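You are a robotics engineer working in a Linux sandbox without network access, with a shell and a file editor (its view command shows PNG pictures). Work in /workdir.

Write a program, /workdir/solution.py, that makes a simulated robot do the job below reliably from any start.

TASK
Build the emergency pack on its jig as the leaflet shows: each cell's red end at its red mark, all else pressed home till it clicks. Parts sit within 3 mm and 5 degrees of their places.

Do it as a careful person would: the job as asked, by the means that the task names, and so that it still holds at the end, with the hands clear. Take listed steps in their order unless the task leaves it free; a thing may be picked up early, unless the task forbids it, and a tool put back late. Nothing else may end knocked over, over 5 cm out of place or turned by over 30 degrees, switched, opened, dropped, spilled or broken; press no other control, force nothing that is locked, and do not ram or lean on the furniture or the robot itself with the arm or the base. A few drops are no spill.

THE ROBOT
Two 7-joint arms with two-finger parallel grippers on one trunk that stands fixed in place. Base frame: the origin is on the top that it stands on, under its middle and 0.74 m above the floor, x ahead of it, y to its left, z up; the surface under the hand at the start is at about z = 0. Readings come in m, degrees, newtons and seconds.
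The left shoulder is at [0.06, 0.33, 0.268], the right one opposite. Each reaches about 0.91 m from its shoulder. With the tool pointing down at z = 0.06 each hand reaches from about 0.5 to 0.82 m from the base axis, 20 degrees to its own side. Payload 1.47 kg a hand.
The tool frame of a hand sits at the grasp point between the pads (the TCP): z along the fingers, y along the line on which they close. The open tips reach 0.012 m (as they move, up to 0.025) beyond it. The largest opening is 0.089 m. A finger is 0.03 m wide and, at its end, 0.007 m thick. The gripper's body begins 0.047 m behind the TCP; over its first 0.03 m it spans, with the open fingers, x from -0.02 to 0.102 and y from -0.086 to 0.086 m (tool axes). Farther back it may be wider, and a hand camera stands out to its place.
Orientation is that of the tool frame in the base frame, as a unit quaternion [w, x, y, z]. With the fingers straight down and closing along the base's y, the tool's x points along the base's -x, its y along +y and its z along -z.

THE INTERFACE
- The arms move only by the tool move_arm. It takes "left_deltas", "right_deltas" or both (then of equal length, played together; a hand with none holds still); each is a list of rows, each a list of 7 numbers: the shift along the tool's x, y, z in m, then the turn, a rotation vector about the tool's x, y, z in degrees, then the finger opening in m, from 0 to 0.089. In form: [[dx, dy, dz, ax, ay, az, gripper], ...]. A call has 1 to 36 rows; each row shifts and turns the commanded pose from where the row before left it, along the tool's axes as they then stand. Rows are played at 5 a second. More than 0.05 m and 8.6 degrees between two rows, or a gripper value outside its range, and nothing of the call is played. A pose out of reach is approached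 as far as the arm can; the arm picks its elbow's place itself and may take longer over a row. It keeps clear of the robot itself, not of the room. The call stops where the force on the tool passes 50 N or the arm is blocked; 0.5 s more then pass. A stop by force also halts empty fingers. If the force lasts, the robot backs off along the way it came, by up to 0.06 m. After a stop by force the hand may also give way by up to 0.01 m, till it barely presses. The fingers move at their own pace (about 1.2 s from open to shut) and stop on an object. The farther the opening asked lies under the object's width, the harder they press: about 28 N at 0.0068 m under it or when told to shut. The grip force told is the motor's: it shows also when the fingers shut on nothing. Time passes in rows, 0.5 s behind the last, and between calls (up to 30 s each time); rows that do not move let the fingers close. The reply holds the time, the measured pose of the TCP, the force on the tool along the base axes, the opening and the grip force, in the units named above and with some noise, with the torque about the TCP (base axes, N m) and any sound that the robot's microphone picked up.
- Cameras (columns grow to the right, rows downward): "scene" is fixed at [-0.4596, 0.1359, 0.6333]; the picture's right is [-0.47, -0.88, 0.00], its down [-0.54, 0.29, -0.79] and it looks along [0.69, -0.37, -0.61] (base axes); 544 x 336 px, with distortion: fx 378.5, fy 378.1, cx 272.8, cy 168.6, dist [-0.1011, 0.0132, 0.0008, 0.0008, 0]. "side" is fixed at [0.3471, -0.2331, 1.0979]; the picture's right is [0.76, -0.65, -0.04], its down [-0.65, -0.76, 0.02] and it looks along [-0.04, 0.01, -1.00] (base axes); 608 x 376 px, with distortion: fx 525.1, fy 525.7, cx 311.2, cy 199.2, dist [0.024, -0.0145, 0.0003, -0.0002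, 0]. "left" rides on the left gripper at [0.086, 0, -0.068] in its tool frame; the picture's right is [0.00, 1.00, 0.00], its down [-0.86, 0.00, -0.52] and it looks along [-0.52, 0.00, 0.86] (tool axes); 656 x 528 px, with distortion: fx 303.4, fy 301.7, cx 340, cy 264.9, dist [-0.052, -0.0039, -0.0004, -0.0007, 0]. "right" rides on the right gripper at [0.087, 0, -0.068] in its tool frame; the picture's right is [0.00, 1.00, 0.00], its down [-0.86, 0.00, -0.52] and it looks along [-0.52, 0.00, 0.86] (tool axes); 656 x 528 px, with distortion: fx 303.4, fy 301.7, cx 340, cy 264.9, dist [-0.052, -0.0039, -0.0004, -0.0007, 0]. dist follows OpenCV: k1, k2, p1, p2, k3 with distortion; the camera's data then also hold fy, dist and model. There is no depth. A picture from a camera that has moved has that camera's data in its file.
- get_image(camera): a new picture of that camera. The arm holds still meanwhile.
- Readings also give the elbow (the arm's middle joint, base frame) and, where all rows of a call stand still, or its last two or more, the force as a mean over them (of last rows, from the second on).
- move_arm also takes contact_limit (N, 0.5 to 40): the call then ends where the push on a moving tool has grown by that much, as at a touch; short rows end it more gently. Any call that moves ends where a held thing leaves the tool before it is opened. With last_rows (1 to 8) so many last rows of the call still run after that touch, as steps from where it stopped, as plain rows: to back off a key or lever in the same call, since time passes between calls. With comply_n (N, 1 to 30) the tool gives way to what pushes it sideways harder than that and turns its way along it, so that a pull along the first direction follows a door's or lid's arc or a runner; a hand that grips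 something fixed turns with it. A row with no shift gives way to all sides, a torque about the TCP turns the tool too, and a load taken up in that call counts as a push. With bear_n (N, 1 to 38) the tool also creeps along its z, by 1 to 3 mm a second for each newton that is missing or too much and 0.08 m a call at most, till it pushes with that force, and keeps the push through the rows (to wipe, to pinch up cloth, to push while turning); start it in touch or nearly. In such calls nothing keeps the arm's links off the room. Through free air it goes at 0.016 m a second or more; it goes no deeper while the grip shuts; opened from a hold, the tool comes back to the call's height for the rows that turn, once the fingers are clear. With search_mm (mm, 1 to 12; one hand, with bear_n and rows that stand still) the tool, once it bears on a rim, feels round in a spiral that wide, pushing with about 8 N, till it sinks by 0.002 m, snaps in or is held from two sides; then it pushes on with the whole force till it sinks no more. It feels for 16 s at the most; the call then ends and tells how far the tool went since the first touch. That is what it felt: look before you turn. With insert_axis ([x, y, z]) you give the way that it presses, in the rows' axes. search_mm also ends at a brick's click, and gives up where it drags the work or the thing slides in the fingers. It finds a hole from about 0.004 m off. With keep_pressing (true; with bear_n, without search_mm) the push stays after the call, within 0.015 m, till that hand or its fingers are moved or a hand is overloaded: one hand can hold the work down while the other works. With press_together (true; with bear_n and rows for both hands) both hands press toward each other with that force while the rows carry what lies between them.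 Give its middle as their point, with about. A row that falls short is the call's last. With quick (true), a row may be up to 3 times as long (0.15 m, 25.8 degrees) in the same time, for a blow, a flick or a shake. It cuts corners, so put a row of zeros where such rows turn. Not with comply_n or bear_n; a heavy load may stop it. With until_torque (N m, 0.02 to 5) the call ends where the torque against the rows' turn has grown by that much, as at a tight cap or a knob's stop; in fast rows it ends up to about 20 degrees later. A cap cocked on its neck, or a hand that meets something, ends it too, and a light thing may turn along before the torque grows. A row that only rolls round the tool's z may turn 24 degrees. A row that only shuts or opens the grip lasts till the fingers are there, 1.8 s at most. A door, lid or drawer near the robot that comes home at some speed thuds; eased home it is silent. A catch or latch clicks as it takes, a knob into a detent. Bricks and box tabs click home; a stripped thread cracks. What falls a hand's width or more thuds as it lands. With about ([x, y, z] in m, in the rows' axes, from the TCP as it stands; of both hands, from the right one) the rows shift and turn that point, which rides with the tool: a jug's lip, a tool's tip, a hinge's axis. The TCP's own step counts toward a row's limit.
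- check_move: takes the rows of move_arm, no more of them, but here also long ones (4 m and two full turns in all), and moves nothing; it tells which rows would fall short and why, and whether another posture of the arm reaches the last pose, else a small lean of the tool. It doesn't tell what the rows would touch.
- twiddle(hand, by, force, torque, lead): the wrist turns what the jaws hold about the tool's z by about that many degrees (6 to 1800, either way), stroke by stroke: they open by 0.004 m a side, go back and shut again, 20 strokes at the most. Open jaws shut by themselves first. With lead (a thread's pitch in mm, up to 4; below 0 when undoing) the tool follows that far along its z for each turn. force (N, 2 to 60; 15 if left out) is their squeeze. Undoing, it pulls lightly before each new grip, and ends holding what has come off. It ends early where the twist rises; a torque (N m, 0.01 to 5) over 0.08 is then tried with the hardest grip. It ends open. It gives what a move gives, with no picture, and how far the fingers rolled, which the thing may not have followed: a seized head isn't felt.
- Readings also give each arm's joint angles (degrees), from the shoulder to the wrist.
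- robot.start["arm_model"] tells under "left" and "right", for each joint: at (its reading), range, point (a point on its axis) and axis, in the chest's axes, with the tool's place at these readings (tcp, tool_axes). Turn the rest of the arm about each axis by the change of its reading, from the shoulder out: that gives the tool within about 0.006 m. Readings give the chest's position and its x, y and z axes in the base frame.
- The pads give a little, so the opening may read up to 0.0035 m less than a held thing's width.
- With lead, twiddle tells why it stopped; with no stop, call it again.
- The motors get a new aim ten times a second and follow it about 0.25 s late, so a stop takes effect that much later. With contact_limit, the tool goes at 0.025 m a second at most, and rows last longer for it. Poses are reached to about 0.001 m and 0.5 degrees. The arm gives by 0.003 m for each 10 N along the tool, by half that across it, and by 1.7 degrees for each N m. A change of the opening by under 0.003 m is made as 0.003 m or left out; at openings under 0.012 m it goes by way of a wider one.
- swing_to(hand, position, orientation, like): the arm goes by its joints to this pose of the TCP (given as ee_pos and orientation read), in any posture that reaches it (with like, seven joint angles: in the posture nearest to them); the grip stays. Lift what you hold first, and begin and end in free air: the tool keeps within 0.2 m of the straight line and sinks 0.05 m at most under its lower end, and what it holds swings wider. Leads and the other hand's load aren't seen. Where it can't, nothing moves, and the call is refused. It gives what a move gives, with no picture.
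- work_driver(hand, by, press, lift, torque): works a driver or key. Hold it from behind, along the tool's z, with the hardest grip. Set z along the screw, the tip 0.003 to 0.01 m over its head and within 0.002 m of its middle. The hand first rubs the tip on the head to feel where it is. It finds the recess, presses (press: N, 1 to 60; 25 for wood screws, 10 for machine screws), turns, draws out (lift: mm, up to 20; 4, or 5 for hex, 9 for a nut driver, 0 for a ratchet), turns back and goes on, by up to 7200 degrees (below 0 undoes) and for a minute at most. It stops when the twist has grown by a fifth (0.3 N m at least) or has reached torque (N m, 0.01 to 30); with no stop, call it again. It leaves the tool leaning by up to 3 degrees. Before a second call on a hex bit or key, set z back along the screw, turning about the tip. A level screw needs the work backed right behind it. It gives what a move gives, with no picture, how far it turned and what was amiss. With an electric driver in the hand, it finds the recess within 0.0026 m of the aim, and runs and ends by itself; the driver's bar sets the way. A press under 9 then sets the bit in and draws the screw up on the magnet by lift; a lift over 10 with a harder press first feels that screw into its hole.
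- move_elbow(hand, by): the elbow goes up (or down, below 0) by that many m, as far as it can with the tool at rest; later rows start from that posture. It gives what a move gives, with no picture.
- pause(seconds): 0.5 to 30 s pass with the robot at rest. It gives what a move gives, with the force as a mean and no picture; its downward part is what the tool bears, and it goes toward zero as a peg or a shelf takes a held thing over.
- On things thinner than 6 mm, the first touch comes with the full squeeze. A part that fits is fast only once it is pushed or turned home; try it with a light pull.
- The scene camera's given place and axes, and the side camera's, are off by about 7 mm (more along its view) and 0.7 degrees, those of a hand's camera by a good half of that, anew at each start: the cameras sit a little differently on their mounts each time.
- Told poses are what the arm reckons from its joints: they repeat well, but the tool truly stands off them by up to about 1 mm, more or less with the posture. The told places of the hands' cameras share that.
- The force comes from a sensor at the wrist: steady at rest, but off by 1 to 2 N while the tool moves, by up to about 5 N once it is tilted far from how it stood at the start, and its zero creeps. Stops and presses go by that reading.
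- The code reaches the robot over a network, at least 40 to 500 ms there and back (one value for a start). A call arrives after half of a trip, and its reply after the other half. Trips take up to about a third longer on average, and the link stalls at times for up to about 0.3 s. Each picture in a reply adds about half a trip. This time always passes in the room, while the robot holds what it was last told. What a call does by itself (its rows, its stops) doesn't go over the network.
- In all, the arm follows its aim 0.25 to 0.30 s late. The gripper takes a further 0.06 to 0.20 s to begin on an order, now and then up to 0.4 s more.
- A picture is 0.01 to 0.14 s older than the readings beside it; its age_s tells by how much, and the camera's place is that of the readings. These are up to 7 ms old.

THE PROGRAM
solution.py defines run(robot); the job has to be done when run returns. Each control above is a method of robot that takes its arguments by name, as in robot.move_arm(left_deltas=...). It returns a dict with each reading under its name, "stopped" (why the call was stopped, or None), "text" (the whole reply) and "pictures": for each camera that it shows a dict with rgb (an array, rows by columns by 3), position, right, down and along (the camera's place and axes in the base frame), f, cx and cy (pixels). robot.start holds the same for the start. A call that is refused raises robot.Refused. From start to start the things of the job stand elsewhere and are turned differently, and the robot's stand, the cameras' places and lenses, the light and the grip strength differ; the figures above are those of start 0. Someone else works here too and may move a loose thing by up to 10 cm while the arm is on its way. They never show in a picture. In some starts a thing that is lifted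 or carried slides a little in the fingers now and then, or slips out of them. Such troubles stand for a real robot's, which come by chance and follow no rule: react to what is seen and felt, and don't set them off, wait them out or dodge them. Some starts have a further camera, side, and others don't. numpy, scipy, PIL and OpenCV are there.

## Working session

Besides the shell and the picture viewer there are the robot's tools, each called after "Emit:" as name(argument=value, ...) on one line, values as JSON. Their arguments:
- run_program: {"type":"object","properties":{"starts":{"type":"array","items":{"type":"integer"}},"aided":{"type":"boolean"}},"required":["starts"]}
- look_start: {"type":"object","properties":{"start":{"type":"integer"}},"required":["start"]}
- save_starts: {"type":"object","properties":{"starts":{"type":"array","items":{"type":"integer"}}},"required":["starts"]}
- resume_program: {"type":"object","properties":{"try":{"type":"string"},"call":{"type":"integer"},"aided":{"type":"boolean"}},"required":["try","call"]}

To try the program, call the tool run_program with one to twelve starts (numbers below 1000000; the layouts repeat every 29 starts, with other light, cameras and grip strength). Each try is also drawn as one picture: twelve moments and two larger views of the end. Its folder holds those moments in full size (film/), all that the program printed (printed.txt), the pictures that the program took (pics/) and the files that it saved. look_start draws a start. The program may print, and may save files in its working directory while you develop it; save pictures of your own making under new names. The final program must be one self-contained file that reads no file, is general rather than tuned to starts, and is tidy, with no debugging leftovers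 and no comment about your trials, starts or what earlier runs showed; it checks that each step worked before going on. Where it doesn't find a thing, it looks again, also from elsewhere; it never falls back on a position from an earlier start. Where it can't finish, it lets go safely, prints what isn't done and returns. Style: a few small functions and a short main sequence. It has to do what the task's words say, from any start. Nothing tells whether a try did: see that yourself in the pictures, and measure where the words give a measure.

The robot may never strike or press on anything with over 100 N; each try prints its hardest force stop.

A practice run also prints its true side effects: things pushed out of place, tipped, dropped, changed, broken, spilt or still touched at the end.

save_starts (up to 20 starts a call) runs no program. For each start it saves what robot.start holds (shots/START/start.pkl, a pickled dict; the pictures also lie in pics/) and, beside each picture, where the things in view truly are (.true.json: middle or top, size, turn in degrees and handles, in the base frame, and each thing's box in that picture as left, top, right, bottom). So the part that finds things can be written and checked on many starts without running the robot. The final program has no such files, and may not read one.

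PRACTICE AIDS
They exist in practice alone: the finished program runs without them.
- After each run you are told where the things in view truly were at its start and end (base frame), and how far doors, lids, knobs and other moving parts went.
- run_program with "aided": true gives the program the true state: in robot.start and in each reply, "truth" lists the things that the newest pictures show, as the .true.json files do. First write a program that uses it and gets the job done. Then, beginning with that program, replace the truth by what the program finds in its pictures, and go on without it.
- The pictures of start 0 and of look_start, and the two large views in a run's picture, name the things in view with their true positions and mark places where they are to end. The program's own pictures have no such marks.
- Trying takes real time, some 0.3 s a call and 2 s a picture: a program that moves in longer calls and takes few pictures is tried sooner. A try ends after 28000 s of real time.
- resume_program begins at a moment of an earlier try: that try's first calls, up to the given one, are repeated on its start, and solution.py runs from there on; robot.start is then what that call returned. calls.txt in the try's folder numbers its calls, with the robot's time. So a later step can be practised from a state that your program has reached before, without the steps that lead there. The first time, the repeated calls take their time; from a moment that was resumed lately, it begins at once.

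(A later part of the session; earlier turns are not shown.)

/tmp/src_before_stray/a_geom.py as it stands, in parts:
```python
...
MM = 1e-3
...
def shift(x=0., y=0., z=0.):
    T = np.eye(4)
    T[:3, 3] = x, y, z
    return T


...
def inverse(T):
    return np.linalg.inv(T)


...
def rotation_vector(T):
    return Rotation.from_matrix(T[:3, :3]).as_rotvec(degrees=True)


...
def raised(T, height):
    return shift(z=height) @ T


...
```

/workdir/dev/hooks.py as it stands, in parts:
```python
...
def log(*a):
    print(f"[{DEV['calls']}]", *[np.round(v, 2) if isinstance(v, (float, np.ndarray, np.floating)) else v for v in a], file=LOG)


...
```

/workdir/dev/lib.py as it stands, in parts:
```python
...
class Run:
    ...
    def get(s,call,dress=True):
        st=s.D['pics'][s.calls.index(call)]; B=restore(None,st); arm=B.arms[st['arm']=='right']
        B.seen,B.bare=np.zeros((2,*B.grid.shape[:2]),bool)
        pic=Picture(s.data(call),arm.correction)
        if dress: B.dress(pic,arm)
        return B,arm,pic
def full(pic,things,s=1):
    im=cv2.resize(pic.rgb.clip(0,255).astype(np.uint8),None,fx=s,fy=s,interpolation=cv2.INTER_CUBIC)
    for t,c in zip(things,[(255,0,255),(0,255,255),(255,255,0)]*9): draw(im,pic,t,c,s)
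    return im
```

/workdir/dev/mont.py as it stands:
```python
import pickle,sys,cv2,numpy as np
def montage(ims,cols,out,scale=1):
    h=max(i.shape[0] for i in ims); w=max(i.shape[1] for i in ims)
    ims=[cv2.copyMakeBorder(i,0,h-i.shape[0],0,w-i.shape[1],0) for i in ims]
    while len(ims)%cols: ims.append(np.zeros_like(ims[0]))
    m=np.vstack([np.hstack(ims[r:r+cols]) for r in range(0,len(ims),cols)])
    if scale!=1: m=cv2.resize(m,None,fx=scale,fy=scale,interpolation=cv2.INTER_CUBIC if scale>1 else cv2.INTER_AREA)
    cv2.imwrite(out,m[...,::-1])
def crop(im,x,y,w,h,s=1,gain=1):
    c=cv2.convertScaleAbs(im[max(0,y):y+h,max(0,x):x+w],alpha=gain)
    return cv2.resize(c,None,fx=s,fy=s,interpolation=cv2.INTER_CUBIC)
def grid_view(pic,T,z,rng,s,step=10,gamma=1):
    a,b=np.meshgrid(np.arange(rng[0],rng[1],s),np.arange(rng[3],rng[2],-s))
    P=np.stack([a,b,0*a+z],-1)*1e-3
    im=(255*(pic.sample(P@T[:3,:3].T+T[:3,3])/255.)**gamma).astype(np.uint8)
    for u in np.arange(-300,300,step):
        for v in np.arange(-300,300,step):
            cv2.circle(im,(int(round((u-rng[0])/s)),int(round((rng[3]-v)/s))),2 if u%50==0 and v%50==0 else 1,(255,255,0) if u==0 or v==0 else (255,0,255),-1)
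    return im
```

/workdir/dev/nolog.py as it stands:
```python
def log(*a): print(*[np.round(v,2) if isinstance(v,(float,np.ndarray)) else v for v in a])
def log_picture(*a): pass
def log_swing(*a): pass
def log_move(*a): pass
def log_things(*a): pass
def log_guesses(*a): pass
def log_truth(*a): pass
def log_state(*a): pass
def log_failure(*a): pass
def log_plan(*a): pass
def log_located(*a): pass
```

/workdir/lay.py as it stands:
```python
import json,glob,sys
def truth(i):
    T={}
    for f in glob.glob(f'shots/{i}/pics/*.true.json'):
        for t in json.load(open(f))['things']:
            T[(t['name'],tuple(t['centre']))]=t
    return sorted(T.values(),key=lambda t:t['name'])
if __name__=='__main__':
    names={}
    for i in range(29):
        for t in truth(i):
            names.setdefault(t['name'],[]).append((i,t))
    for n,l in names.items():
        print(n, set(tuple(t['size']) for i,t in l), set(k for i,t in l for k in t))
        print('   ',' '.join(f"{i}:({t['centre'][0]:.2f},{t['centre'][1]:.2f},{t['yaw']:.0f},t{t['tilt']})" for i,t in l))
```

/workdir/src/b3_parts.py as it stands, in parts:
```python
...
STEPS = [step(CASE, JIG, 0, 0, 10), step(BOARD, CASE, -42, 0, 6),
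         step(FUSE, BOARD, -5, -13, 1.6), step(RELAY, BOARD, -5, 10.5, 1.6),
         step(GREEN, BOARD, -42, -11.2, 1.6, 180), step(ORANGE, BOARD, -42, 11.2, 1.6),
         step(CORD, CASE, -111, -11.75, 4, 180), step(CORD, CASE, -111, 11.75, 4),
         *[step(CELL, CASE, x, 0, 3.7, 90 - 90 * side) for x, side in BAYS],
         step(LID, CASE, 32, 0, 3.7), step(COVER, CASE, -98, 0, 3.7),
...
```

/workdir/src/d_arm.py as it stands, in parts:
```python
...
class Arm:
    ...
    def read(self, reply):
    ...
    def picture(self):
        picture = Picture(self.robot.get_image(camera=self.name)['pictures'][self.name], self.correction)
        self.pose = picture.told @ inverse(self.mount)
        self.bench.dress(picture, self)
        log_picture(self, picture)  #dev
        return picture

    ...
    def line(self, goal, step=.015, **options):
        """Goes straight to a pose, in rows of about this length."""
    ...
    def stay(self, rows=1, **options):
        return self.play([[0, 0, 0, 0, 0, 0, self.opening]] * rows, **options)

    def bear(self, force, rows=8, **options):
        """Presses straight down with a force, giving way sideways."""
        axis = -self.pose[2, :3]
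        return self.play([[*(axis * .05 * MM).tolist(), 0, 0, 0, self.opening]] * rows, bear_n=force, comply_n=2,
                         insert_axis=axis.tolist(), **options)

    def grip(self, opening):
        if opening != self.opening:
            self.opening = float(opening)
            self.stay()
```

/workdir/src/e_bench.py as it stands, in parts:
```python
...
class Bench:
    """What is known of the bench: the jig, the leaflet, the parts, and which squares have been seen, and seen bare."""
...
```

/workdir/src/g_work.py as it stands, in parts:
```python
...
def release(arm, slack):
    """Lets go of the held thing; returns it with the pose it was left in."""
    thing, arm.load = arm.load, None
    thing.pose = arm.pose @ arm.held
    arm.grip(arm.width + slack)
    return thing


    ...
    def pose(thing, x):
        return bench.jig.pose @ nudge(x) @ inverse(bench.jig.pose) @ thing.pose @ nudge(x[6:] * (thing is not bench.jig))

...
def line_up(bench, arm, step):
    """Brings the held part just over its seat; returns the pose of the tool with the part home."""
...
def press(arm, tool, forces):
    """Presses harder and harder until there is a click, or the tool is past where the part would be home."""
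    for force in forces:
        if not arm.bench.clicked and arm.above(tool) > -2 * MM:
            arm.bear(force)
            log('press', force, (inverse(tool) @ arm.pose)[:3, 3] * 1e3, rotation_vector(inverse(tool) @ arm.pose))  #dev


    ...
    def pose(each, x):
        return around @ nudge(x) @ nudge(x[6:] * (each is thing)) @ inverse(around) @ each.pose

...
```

```bash
cd /workdir && for s in 5 10 22; do echo == $s; grep -a -B8 -A10 "FAILURE" runs/027_start$s/log.txt | cut -c1-190; done; grep -ah "engaged" runs/024*/log.txt runs/027_start{5,8,10,22,28}/log.txt | awk '{print $NF}' | tr -d ']' | tr '\n' ' '
```

```text
== 5
[187]     l 1 [0. 0. 0.]  z 99.8 e [-1.1 -0.4  1.8] F [ 0.  -0.1  0. ] w 88.7 0.1 
[190] things gree(477,88,0.76)
[190] guess gree:1.70/0/-81 gree:1.61/0/-171 gree:1.58/0/99 gree:1.51/0/-79
[193] guess gree:0.86/0/-81 gree:0.79/0/99 gree:0.77/0/-79 gree:0.71/0/-171
[196] guess gree:0.54/0/-81 gree:0.49/0/-79 gree:0.44/0/-171 lens:0.37/0/101
[196] plan green terminal move left 0.54 at [477.31  87.14   6.5 ] pitch -0.0 [223.12 109.27   6.5 ]
[197]     l 1 [0. 0. 0.]  z 31.2 e [-0.5  0.2  0.3] F [ 0.  -0.1  0. ] w 28.5 0.0 
[199] over green terminal [0. 0.] 0.0 [0.03]
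[199] FAILURE 1 the green terminal is no longer where it was seen
[200]     l 3 [ -0.     0.   -38.35] {'contact_limit': 15} z 100.3 e [0.1 0.1 0.2] F [0.1 0.1 0. ] w 28.5 0.0 
[201]     l 1 [0. 0. 0.]  z 100.0 e [ 0.  -0.   0.5] F [ 0.1  0.  -0.1] w 88.7 0.1 
[204] things lens(484,182,0.66)
[207] things lens(412,-69,1.00)
[207] guess lens:1.85/1/0 lens:1.71/0/-127 lens:1.66/0/53 lens:1.66/-1/-126
[210] guess lens:1.46/1/0 lens:1.37/0/55 lens:1.33/0/-21 lens:1.33/0/-127
[213] guess lens:1.56/1/0 lens:1.46/0/-127 lens:1.39/0/53 lens:1.38/0/-20
[216] things gree(485,184,0.68)
[216] guess gree:1.61/0/-86 gree:1.60/0/94 gree:1.54/0/-176 gree:1.46/0/-84
[219] guess gree:1.30/0/-176 gree:1.27/0/-86 gree:1.25/0/94 gree:0.94/0/5
== 10
[127]     l 3 [-12.33   0.11 -33.82]  z 64.9 e [-0.1  0.3  0.2] F [0.2 0.7 0. ] w 27.1 0.1 
[128]     l 3 [-12.02   0.11 -32.98] {'contact_limit': 15} z 99.8 e [ 0.3 -0.1  0.2] F [ 0.6  0.3 -0.4] w 27.1 0.0 
[129]     l 1 [0. 0. 0.]  z 99.9 e [ 0.3 -0.1  0.1] F [ 0.6  0.1 -0.2] w 88.8 0.0 
[131] things butt(237,526,0.88)
[131] guess fuse:2.08/0/141 fuse:1.38/0/-39 butt:1.12/0/11 fuse:1.11/0/48
[131] plan fuse tip left 1.15 at [234.82 528.75   5.5 ] pitch -15.0 [451.29 632.19   0.92]
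[132]     l 1 [0. 0. 0.]  z 47.5 e [-0.1 -0.1  0.3] F [0.4 0.2 0.3] w 31.3 0.0 
[135] over fuse [0. 0.] 0.0 [0.03]
[135] FAILURE 1 the fuse is no longer where it was seen
[136]     l 3 [ -9.19  -0.   -34.29] {'contact_limit': 15} z 100.1 e [-0.5  0.1  0.4] F [0.5 0.2 0.2] w 31.3 0.1 
[137]     l 1 [0. 0. 0.]  z 99.9 e [-0.4  0.1  0.6] F [0.6 0.3 0.1] w 88.3 0.0 
[139] things butt(202,487,1.02) rela(315,509,0.92)
[145]   stray 0 [342.74 212.62  25.63] [0. 0. 0.] -0.25 0.0
[145]   stray 1 [342.74 212.62  28.83] [0. 0. 0.] -0.24 0.0
[145]   stray 2 [342.74 212.62  32.02] [0. 0. 0.] -0.24 0.0
[145]   stray 3 [201.99 483.32   5.19] [ 26.24 111.32 112.42] 0.24 0.71
[145]   stray 4 [201.91 483.35   5.2 ] [ 87.27 -21.46 -20.98] 0.18 0.85
[145]   stray 5 [201.87 483.35   5.18] [ 85.93 -21.31 -20.99] 0.18 0.86
[145]   stray 6 [201.03 482.26   4.27] [-28.04 -88.16  -8.3 ] 0.1 0.44
--
[167]     l 1 [0. 0. 0.]  z 53.3 e [-0.2  0.2 -0.6] F [0.4 0.7 0. ] w 30.8 0.1 
[170] over fuse [1.14 0.86] 0.93 [0.58]
[171]     l 1 [ 4.06 -0.21 11.33]  z 53.0 e [-0.1  0.  -0.1] F [ 0.6  0.1 -0.1] w 30.8 0.0 
[171] truth red fuse [-0.59  0.91  0.5 ] yaw 50.0 49.83 tilt 90
[172]     l 6 [ 6.21 -0.   23.18] {'contact_limit': 6} z 28.2 e [0.2 0.4 0.6] F [ 0.3  0.2 -0.6] w 30.8 0.0 
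[173]     l 1 [0. 0. 0.]  z 28.3 e [0.2 0.1 0.5] F [0.5 0.4 0.1] w 18.9 28.0 
[174]     l 3 [ -9.32   0.   -34.77]  z 64.6 e [0.1 0.3 0.2] F [0.1 0.2 0. ] w 18.9 27.6 
[176] SWING left [ 0.27 -0.12 -0.44  0.02  0.36  0.15 -0.18] stopped (left hand): the held thing left the tool; the commanded pose is now the measured one
[176] FAILURE 2 the fuse slipped out of the fingers
[177]     l 3 [ 32.12  -0.04 -15.59] {'contact_limit': 15} z 100.2 e [ 0.3 -0.3  0.1] F [-0.4  0.7  0. ] w 0.0 22.5 
[178]     l 1 [0. 0. 0.]  z 99.9 e [-0.1 -0.2  0. ] F [-0.2  0.8  0. ] w 88.8 0.0 
[186]   stray 0 [342.6  212.61  25.63] [ 0.04  0.   -0.01] -0.37 0.09
[186]   stray 1 [342.45 212.6   28.82] [-0.02 -0.    0.04] -0.37 0.06
[186]   stray 2 [347.97 212.68  33.85] [ 0.55  0.09 -0.23] -0.42 0.26
[186]   stray 3 [459.88 583.12   5.09] [ 87.79  -8.91 -10.76] 0.83 0.6
[186]   stray 4 [459.87 583.12   5.08] [ 87.48  -8.56 -11.01] 0.82 0.6
[186]   stray 5 [461.38 582.82   4.12] [ 89.26 -11.61  -9.07] 0.85 0.7
[186]   stray 6 [460.92 582.4    4.93] [ -29.64 -123.89  121.89] 0.78 0.58
[186]   stray 7 [461.69 583.25   5.92] [ 97.71 -51.32  18.88] 0.67 0.43
--
[623] plan lens seat left 0.0 at [171.66 -83.29   6.9 ] pitch -0.0 
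[624]     l 1 [0. 0. 0.]  z 51.2 e [-0.1 -0.1 -0.3] F [-0.4  2.  -0.5] w 28.1 0.0 
[626] over lens [0.47 0.  ] 0.9 [0.93]
[627]     l 1 [ 0.42 -0.2  12.  ]  z 53.3 e [-0.3  0.3 -0.2] F [-0.3  1.7 -0.3] w 28.1 0.0 
[627] truth green charge lens [0.72 0.56 0.1 ] yaw -70.0 9.89 tilt 0
[628]     l 6 [ 0. -0. 24.] {'contact_limit': 6} z 28.9 e [-0.2  0.2  0.2] F [-0.6  2.  -0.6] w 28.1 0.1 
[629]     l 1 [0. 0. 0.]  z 28.8 e [-0.2  0.3  0.3] F [-0.5  1.9 -0.5] w 15.6 28.2 
[630]     l 3 [ -0.   0. -36.]  z 64.9 e [-0.3  0.   0.2] F [-0.4  1.7 -0.5] w 9.2 1.3 
[630] FAILURE 3 the lens slipped out of the fingers
[631]     l 3 [ -0.    0.  -35.1] {'contact_limit': 15} z 65.4 e [-0.1 -0.2 34.8] F [-0.6  1.5 -0.6] w 0.0 21.4 stopped in row 1 (left hand): the held thing left the tool; the commanded pose
[632]     l 1 [0. 0. 0.]  z 65.3 e [ 0.  -0.1  0.1] F [-0.8  1.5 -0.7] w 88.8 0.0 
[640]   stray 0 [356.59 168.88  47.1 ] [0. 0. 0.] -0.34 0.0
[640]   stray 1 [356.59 168.88  48.8 ] [0. 0. 0.] -0.35 0.0
[640]   stray 2 [356.59 168.88  50.5 ] [0. 0. 0.] -0.35 0.0
[640]   stray 3 [181.48 -50.02   4.88] [ 12.23  78.42 133.7 ] 0.82 0.63
[640]   stray 4 [182.29 -50.67   4.95] [ 93.24 -43.15 -93.97] 0.78 0.55
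[640]   stray 5 [182.41 -50.78   5.42] [  66.69    5.13 -124.76] 0.81 0.63
[640]   stray 6 [182.76 -49.85   4.02] [ 41.17  31.8  -67.86] 0.78 0.55
[640]   stray 7 [182.11 -49.15   5.08] [27.82 75.81  3.28] 0.79 0.57
== 22
[339] guess cord:1.39/0/99 cord:1.24/0/29 cord:1.24/1/0 cord:1.21/0/-151
[342] guess cord:1.14/0/-89 cord:0.99/1/0 cord:0.95/0/91 cord:0.92/0/-171
[342] plan cord grip tip left 0.85 at [600.71 443.34   9.  ] pitch -15.0 [556.81 398.2    1.58]
[343]     l 1 [0. 0. 0.]  z 53.0 e [-0.1  0.   0.1] F [-0.5  0.5  0.5] w 23.8 0.1 head pan, tilt: [-1.4, 61.3]
[345] over cord grip [0.57 6.04] 0.43 [0.91]
[346]     l 2 [ 3.47 -2.05 11.49]  z 52.9 e [-0.4 -0.5 -0.2] F [-0.5  0.1  0.6] w 23.8 0.1 head pan, tilt: [-1.4, 61.3]
[346] truth cord grip [-0.26  1.05 -0.  ] yaw -172.0 6.55 tilt 0
[347]     l 6 [ 6.21 -0.   23.18] {'contact_limit': 6} z 28.0 e [-0.4 -0.5  0.7] F [-0.7  0.1  1. ] w 23.8 0.0 head pan, tilt: [-1.4, 61.3] | stopped in row 6 (left hand): touch
[347] FAILURE 1 the fingers met something on the way to the cord grip
[348]     l 5 [-18.6   -0.03 -69.56] {'contact_limit': 15} z 100.7 e [-0.3  0.2 -0.6] F [-0.4  0.4  0.1] w 23.8 0.0 head pan, tilt: [-1.4, 61.3]
[349]     l 1 [0. 0. 0.]  z 100.2 e [-0.3  0.4 -0.1] F [-0.4  0.5  0. ] w 88.8 0.1 head pan, tilt: [-1.4, 61.3]
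[351] things cord(601,445,0.97)
[351] guess cord:1.24/1/0 cord:1.23/0/-84 cord:1.16/0/96 cord:1.13/0/-111
[354] guess cord:1.11/1/0 cord:0.90/0/99 cord:0.89/1/0 cord:0.86/0/-172
[354] plan cord grip seat left 0.49 at [600.36 442.99   8.5 ] pitch -0.0 
[355]     l 1 [0. 0. 0.]  z 52.5 e [ 0.7 -0.1 -0.3] F [-0.4  0.   0.1] w 24.1 0.1 head pan, tilt: [-1.4, 61.3]
[357] over cord grip [1.58 1.88] 0.75 [0.83]
[358]     l 1 [ 1.57  0.02 12.  ]  z 58.3 e [0.2 0.3 0.1] F [-0.1  0.4  0.4] w 24.1 0.1 head pan, tilt: [-1.4, 61.3]
[358] truth cord grip [ 0.67 -0.57  0.5 ] yaw -172.0 8.38 tilt 0
0.59 0.94 0.62 -0.66 0.15 -0.59 -0.02 -0.61  0.54 0.11 0.47 0.97 -0.55 0.11 -0.63 0.29  0.98 1.15 0.87 3.01 2.93 3.18   0.72 1.76 0.13  0.97 1.94 1.87 2.04 0.39 2.21 0.33 0.53 -0.03 0.79 -0.14 -0.13 1.32 -0.24 -0.21 -0.28 -0.17 0.78   -0.62 0.27 
```

```bash
cd /workdir && cat > dev/x2.py <<'E'
def run(robot):
    bench = Bench(robot)
    arm = next(a for a in bench.arms if a.load)
    step = STEPS[len(bench.seated)]
    arm.aim = arm.pose
    tool = line_up(bench, arm, step)
    arm.line(raised(tool, -2 * MM), .001, contact_limit=3)
    def where(tag):
        log(tag, 'in jig', (inverse(bench.jig.pose) @ arm.pose @ shift(z=.024))[:3, 3] * 1e3, 'rel', (inverse(tool) @ arm.pose)[:3, 3] * 1e3, rotation_vector(inverse(tool) @ arm.pose), 'F', arm.force @ bench.jig.pose[:3, :3])
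    where('touch')
    press(arm, tool, (10, 17, 24, 30))
    r = arm.bear(18); where('home'); log(r['text'])
    home = arm.pose
    r = arm.read(robot.pause(seconds=1)); where('pause')
    arm.bear(2); where('eased')
    r = arm.stay(4, comply_n=1); where('comply'); log(r['text'])
    arm.aim = arm.pose
    release(arm, .003); where('open')
    for _ in range(3):
        arm.aim = arm.pose
        arm.line(home); where('centre')
    way = bench.jig.pose[:3, 0]
    for opening in (arm.opening, arm.opening + .004):
        if opening != arm.opening:
            arm.line(shift(*-way * .002) @ arm.aim)
            arm.grip(opening)
        for d in (1, 1, 1, 1, 1, -1, -1, -1, -1, -1, -1, -1, -1, -1, -1, 1, 1, 1, 1, 1):
            arm.line(shift(*way * d * .0007) @ arm.aim); where('probe')
    arm.picture()
E
python3 dev/build.py extra=dev/x2.py resume=027_start10:458; grep -n "get_image" runs/027_start10/calls.txt | sed -n '1,200p' | awk '$1 ~ /^45[0-9]|^46[0-9]/'; grep -ac REFUSED runs/027_start10/log.txt; grep -a REFUSED runs/027_start10/log.txt | cut -c1-60
```

```text
2121 lines
452:452 732.3 s get_image
458:458 739.5 s get_image
469:469 757.8 s get_image
1
[294] REFUSED it found no way there; nothing moved [ 85.4  -
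```

Emit:
resume_program(try="027_start10", call=458, aided=true)

```text
start 10: the program ran to its end; ended at 799 s after 59 calls; force stops 0; side effects: ep mains is still touched; picture: runs/028_start10/film.png
truly, at the start (base frame, m): white pack case middle [0.237, 0.221, 0.008], turned -88.0 degrees; charger board middle [0.369, 0.413, 0.01], turned -83.0 degrees; yellow cell middle [0.25, -0.046, 0.015], turned -89.0 degrees; yellow cell middle [0.251, -0.094, 0.015], turned -89.0 degrees; yellow cell middle [0.252, -0.142, 0.015], turned -89.0 degrees; blue relay middle [0.318, 0.508, 0.009], turned 142.0 degrees; red fuse middle [0.207, 0.425, 0.006], turned -31.0 degrees; orange mains terminal middle [0.439, 0.475, 0.007], turned 6.0 degrees; green lamp terminal middle [0.443, 0.149, 0.007], turned -14.0 degrees; cord grip middle [0.126, 0.14, 0.006], turned -92.0 degrees; cord grip middle [0.303, 0.379, 0.006], turned 19.0 degrees; long pack lid middle [0.436, -0.162, 0.015], turned 103.0 degrees; grey terminal cover middle [0.135, -0.177, 0.015], turned 120.0 degrees; red test button middle [0.349, -0.066, 0.007], turned 148.0 degrees; green charge lens middle [0.172, -0.083, 0.007], turned -70.0 degrees; emergency pack leaflet middle [0.569, 0.217, 0.133], turned -90.0 degrees
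truly, at the end (base frame, m): white pack case middle [0.356, 0.166, 0.018], turned -89.0 degrees; charger board middle [0.356, 0.208, 0.026], turned -89.0 degrees; yellow cell middle [0.25, -0.046, 0.015], turned -89.0 degrees; yellow cell middle [0.251, -0.094, 0.015], turned -89.0 degrees; yellow cell middle [0.252, -0.142, 0.015], turned -89.0 degrees; blue relay middle [0.366, 0.213, 0.027], turned 91.0 degrees; red fuse middle [0.343, 0.213, 0.026], turned 91.0 degrees; orange mains terminal middle [0.366, 0.249, 0.029], turned 90.0 degrees; green lamp terminal middle [0.344, 0.25, 0.026], turned 90.0 degrees; cord grip middle [0.366, 0.277, 0.023], turned 91.0 degrees; cord grip middle [0.343, 0.277, 0.023], turned 91.0 degrees; long pack lid middle [0.436, -0.162, 0.015], turned 103.0 degrees; grey terminal cover middle [0.135, -0.177, 0.015], turned 120.0 degrees; red test button middle [0.349, -0.066, 0.007], turned 148.0 degrees; green charge lens middle [0.172, -0.083, 0.007], turned -70.0 degrees; emergency pack leaflet middle [0.569, 0.217, 0.133], turned -90.0 degrees
calls 517 t 798.9 cpu 2
```

```bash
cd /workdir; grep -av '^\[[0-9]*\]     [lr] ' runs/028_start10/log.txt | grep -av "^truth" | cut -c1-170
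```

```text
[460] hold [-0.03 -0.18 -0.07] [ 0.    0.   -0.01] 0.74
[460] parent [ 0.51 -0.04  0.08 -0.1  -0.01 -0.03  0.55 -1.11  0.    0.    0.    0.24] 0.8
[462] aim [-0.06 -0.1  -9.72] [-0.1  -0.12  0.11]
[463] touch in jig [-109.89   15.48   25.9 ] rel [ 0.75  0.15 -1.03] [-0.1  -0.12  0.22] F [-1.78  0.93  0.4 ]
[464] press 10 [ 1.25  0.17 -0.83] [-0.1  -0.12  0.22]
[465] press 17 [ 1.15  0.16 -0.73] [-0.11  0.22  0.22]
[466] press 24 [ 1.06 -0.33  0.18] [-0.11  0.22  0.22]
[467] home in jig [-110.48   15.88   24.7 ] rel [ 0.96 -0.44  0.18] [-0.11  0.33  0.11] F [-0.02 -1.   20.7 ]
[467] time_s: 755.7
left_ee_pos: [0.3703, 0.2766, 0.0487]
left_orientation: [-0.001, 1.0, 0.011, 0.002]
left_ft_force: [-1.0, 0.0, 20.7]
left_mean force: [1.1, 0.87, 18.42]
left_moment: [-0.25, 0.1, 0.02]
left_opening: 0.012
left_grasp_force: 28.0
left_joint angles: [8.9, -7.5, 0.9, 160.5, 0.1, 26.8, 11.0]
left_elbow: [0.0739, 0.3268, 0.5652]
right_ee_pos: [0.3826, -0.1442, 0.5243]
right_orientation: [0.001, 0.965, 0.261, 0.001]
right_ft_force: [-0.4, 0.3, 1.0]
right_mean force: [-0.38, 0.3, 0.89]
right_moment: [-0.05, -0.02, -0.02]
right_opening: 0.0179
right_grasp_force: 0.1
right_joint angles: [33.7, -8.0, -3.1, 74.9, -0.6, 113.0, 0.2]
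right_elbow: [0.0709, -0.3261, 0.5651]
left joints allow a turn about the tool's z of: [190.0, -170.0]
chest position: [0.0001, -0.0, 0.2681]
chest axes: [[1.0, 0.0, 0.0003], [0.0, 1.0, 0.0002], [-0.0003, -0.0002, 1.0]]
[468] pause in jig [-110.48   15.88   24.7 ] rel [ 0.96 -0.44  0.18] [-0.11  0.33  0.11] F [-0.12 -0.8  20.9 ]
[469] eased in jig [-110.69   15.67   24.8 ] rel [ 0.57 -0.65  0.08] [-0.12  0.79  0.11] F [-0.95  2.52  1.2 ]
[470] comply in jig [-110.69   15.67   24.8 ] rel [ 0.57 -0.65  0.08] [-0.12  0.79  0.11] F [-0.95  2.62  1.4 ]
[470] time_s: 760.8
left_ee_pos: [0.3699, 0.2768, 0.0488]
left_orientation: [-0.001, 1.0, 0.011, 0.006]
left_ft_force: [2.6, 1.0, 1.4]
left_mean force: [2.53, 1.03, 1.26]
left_moment: [-0.22, -0.02, 0.0]
left_opening: 0.012
left_grasp_force: 27.8
left_joint angles: [8.9, -7.9, 1.0, 161.1, -0.2, 26.1, 11.4]
left_elbow: [0.072, 0.3268, 0.5649]
right_ee_pos: [0.3827, -0.1442, 0.5242]
right_orientation: [0.001, 0.965, 0.261, 0.001]
right_ft_force: [-0.5, 0.2, 0.9]
right_mean force: [-0.4, 0.26, 0.92]
right_moment: [-0.04, -0.05, -0.01]
right_opening: 0.0179
right_grasp_force: 0.0
right_joint angles: [33.7, -8.0, -3.1, 74.9, -0.6, 113.0, 0.2]
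right_elbow: [0.0709, -0.3261, 0.5651]
left joints allow a turn about the tool's z of: [190.0, -170.0]
chest position: [0.0002, -0.0, 0.2681]
chest axes: [[1.0, 0.0, 0.0], [0.0, 1.0, 0.0], [0.0, 0.0, 1.0]]
[471] open in jig [-110.92   14.18   23.2 ] rel [-0.92 -0.88  1.68] [-0.12  0.79  0.11] F [-2.01 -0.36  0.  ]
[472] centre in jig [-110.53   15.58   25.2 ] rel [ 0.76 -0.34 -0.32] [0.24 0.11 0.11] F [-1.9   0.04 -0.5 ]
[473] centre in jig [-110.39   15.78   24.1 ] rel [ 0.87 -0.44  0.78] [-0.34  0.33  0.11] F [-1.7   0.13 -0.2 ]
[474] centre in jig [-110.39   15.58   25.  ] rel [ 0.66 -0.45 -0.12] [-0.34  0.33  0.11] F [-1.7  -0.07 -0.5 ]
[475] probe in jig [-109.98   15.97   25.1 ] rel [ 1.05 -0.04 -0.23] [-0.34  0.33  0.11] F [-3.51 -0.63  0.4 ]
[476] probe in jig [-109.28   16.06   25.7 ] rel [ 1.14  0.66 -0.83] [-0.34  0.33  0.11] F [-3.62 -1.13  0.6 ]
[477] probe in jig [-108.82   16.3    25.7 ] rel [ 1.32  1.17 -0.83] [-0.23  0.45  0.11] F [-5.51 -0.39  1.8 ]
[478] probe in jig [-108.62   16.59   25.4 ] rel [ 1.62  1.38 -0.53] [-0.23  0.45 -0.01] F [-6.41 -0.68  2.  ]
[479] probe in jig [-108.37   16.64   25.4 ] rel [ 1.71  1.68 -0.53] [-0.11  0.33 -0.01] F [-8.53 -1.34  2.7 ]
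[480] probe in jig [-108.52   16.54   25.3 ] rel [ 1.62  1.58 -0.43] [ 0.    0.34 -0.01] F [-6.91 -0.47  2.2 ]
[481] probe in jig [-108.72   16.59   25.3 ] rel [ 1.62  1.38 -0.43] [0.   0.45 0.11] F [-5.01 -0.3   1.8 ]
[482] probe in jig [-109.06   16.75   24.9 ] rel [ 1.83  0.98 -0.03] [-0.11  0.33  0.11] F [-3.61 -0.63  1.5 ]
[483] probe in jig [-109.67   16.46   25.  ] rel [ 1.54  0.38 -0.13] [-0.11  0.33  0.11] F [-3.31 -0.44  0.2 ]
[484] probe in jig [-110.48   16.08   25.  ] rel [ 1.16 -0.43 -0.12] [-0.11  0.33 -0.01] F [-1.9  -0.06 -0.3 ]
[485] probe in jig [-110.18   16.07   25.  ] rel [ 1.16 -0.13 -0.13] [-0.11  0.33 -0.01] F [-1.8  -0.17 -0.4 ]
[486] probe in jig [-111.77   16.4    24.9 ] rel [ 1.49 -1.73 -0.02] [-0.11  0.33 -0.01] F [-1.5   0.03 -0.1 ]
[487] probe in jig [-112.48   16.12   25.1 ] rel [ 1.21 -2.43 -0.22] [-0.11  0.33 -0.01] F [-0.8   0.12  0.  ]
[488] probe in jig [-112.48   16.12   25.1 ] rel [ 1.21 -2.43 -0.22] [-0.11  0.33 -0.01] F [-0.8   0.12  0.  ]
[489] probe in jig [-112.94   15.73   24.8 ] rel [ 0.82 -2.94  0.09] [-0.22  0.33 -0.01] F [ 0.2  0.1 -0.1]
[490] probe in jig [-112.88   15.72   24.8 ] rel [ 0.82 -2.84  0.09] [-0.11  0.33 -0.01] F [-0.6  -0.09  0.  ]
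[491] probe in jig [-111.98   16.11   24.9 ] rel [ 1.2  -1.93 -0.02] [-0.11  0.33 -0.01] F [-1.51 -0.37 -0.2 ]
[492] probe in jig [-111.37   16.4    24.8 ] rel [ 1.49 -1.33  0.08] [-0.11  0.33 -0.01] F [-1.41 -0.27 -0.3 ]
[493] probe in jig [-110.89   15.49   24.5 ] rel [ 0.57 -0.85  0.38] [-0.11  0.33 -0.01] F [-1.41 -0.27 -0.1 ]
[494] probe in jig [-110.08   15.97   24.8 ] rel [ 1.05 -0.04  0.07] [-0.11  0.33 -0.01] F [-1.81 -0.47  0.2 ]
[497] probe in jig [-111.77   16.3    24.5 ] rel [ 1.4  -1.73  0.38] [-0.11  0.33 -0.01] F [-2.81 -0.45  0.  ]
[498] probe in jig [-110.67   16.18   25.1 ] rel [ 1.27 -0.63 -0.22] [-0.11  0.33 -0.01] F [-3.51 -0.33  0.5 ]
[499] probe in jig [-110.68   15.98   25.1 ] rel [ 1.07 -0.64 -0.22] [-0.11  0.33 -0.01] F [-3.41 -0.33  0.8 ]
[500] probe in jig [-109.68   15.66   25.4 ] rel [ 0.74  0.36 -0.53] [-0.11  0.33 -0.01] F [-3.8   0.17  0.5 ]
[501] probe in jig [-109.18   15.85   24.9 ] rel [ 0.93  0.86 -0.03] [-0.11  0.33  0.11] F [-3.92 -0.82  1.8 ]
[502] probe in jig [-109.58   15.86   24.9 ] rel [ 0.94  0.46 -0.03] [-0.11  0.33 -0.01] F [-3.51 -0.23  0.3 ]
[503] probe in jig [-110.18   15.87   24.9 ] rel [ 0.96 -0.14 -0.02] [-0.11  0.33 -0.01] F [-3.51 -0.33 -0.1 ]
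[504] probe in jig [-111.07   16.19   24.8 ] rel [ 1.28 -1.03  0.08] [-0.11  0.33  0.11] F [-3.21 -0.34 -0.1 ]
[505] probe in jig [-111.27   16.19   24.8 ] rel [ 1.28 -1.23  0.08] [-0.11  0.33  0.11] F [-2.11 -0.56 -0.1 ]
[506] probe in jig [-111.99   15.61   24.7 ] rel [ 0.7  -1.94  0.18] [-0.11  0.33 -0.01] F [-1.51 -0.47 -0.2 ]
[507] probe in jig [-112.57   16.52   24.8 ] rel [ 1.61 -2.52  0.08] [-0.11  0.33 -0.01] F [-1.31 -0.27 -0.4 ]
[508] probe in jig [-113.48   16.04   24.8 ] rel [ 1.14 -3.43  0.09] [-0.11  0.33 -0.01] F [-1.31 -0.27 -0.2 ]
[509] probe in jig [-114.28   15.75   24.7 ] rel [ 0.86 -4.24  0.19] [-0.11  0.33 -0.01] F [-1.31 -0.27 -0.3 ]
[510] probe in jig [-114.29   15.65   24.7 ] rel [ 0.76 -4.24  0.19] [-0.11  0.33 -0.01] F [-1.2  -0.18  0.  ]
[511] probe in jig [-115.13   15.97   24.8 ] rel [ 1.08 -5.14  0.09] [-0.22  0.33  0.11] F [ 0.48 -1.21  0.2 ]
[512] probe in jig [-115.03   16.07   24.8 ] rel [ 1.17 -5.03  0.09] [-0.22  0.33 -0.01] F [-0.51 -0.59 -0.1 ]
[513] probe in jig [-114.27   16.55   24.8 ] rel [ 1.65 -4.22  0.09] [-0.11  0.33 -0.01] F [-1.71 -0.47 -0.3 ]
[514] probe in jig [-114.27   16.45   24.8 ] rel [ 1.55 -4.22  0.09] [-0.11  0.33 -0.01] F [-1.81 -0.57 -0.2 ]
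[515] probe in jig [-112.78   15.82   24.8 ] rel [ 0.92 -2.74  0.09] [-0.11  0.33 -0.01] F [-1.61 -0.27 -0.5 ]
[516] probe in jig [-112.08   16.11   24.6 ] rel [ 1.2  -2.03  0.28] [-0.11  0.33 -0.01] F [-2.01 -0.26 -0.2 ]
[517] END t 798.9 cpu 1.67
```

```bash
cd /workdir && ./r <<'E'
from lib import *
R=Run(27,11)
print(R.calls[:40])
ims=[]
for c in [c for c in R.calls if 60<=c<=116][:8]:
    B,arm,pic=R.get(c); im=full(pic,[],1); cv2.putText(im,str(c),(10,30),0,1,(255,255,0),2); ims.append(im)
B,arm,pic=R.get(300); z=cv2.resize(full(pic,[],1)[150:350,200:449],(656,528),interpolation=cv2.INTER_CUBIC)
ims=[ims[0],ims[1],ims[-1],z]
im=np.vstack([np.hstack(ims[:2]),np.hstack(ims[2:])])
cv2.imwrite('/tmp/a.png',im[...,::-1])
E
```

```text
[4, 6, 8, 10, 12, 16, 19, 21, 23, 25, 27, 30, 33, 36, 39, 46, 54, 58, 60, 62, 65, 71, 78, 81, 87, 99, 106, 113, 116, 120, 127, 145, 149, 156, 166, 170, 177, 184, 196, 200]
```

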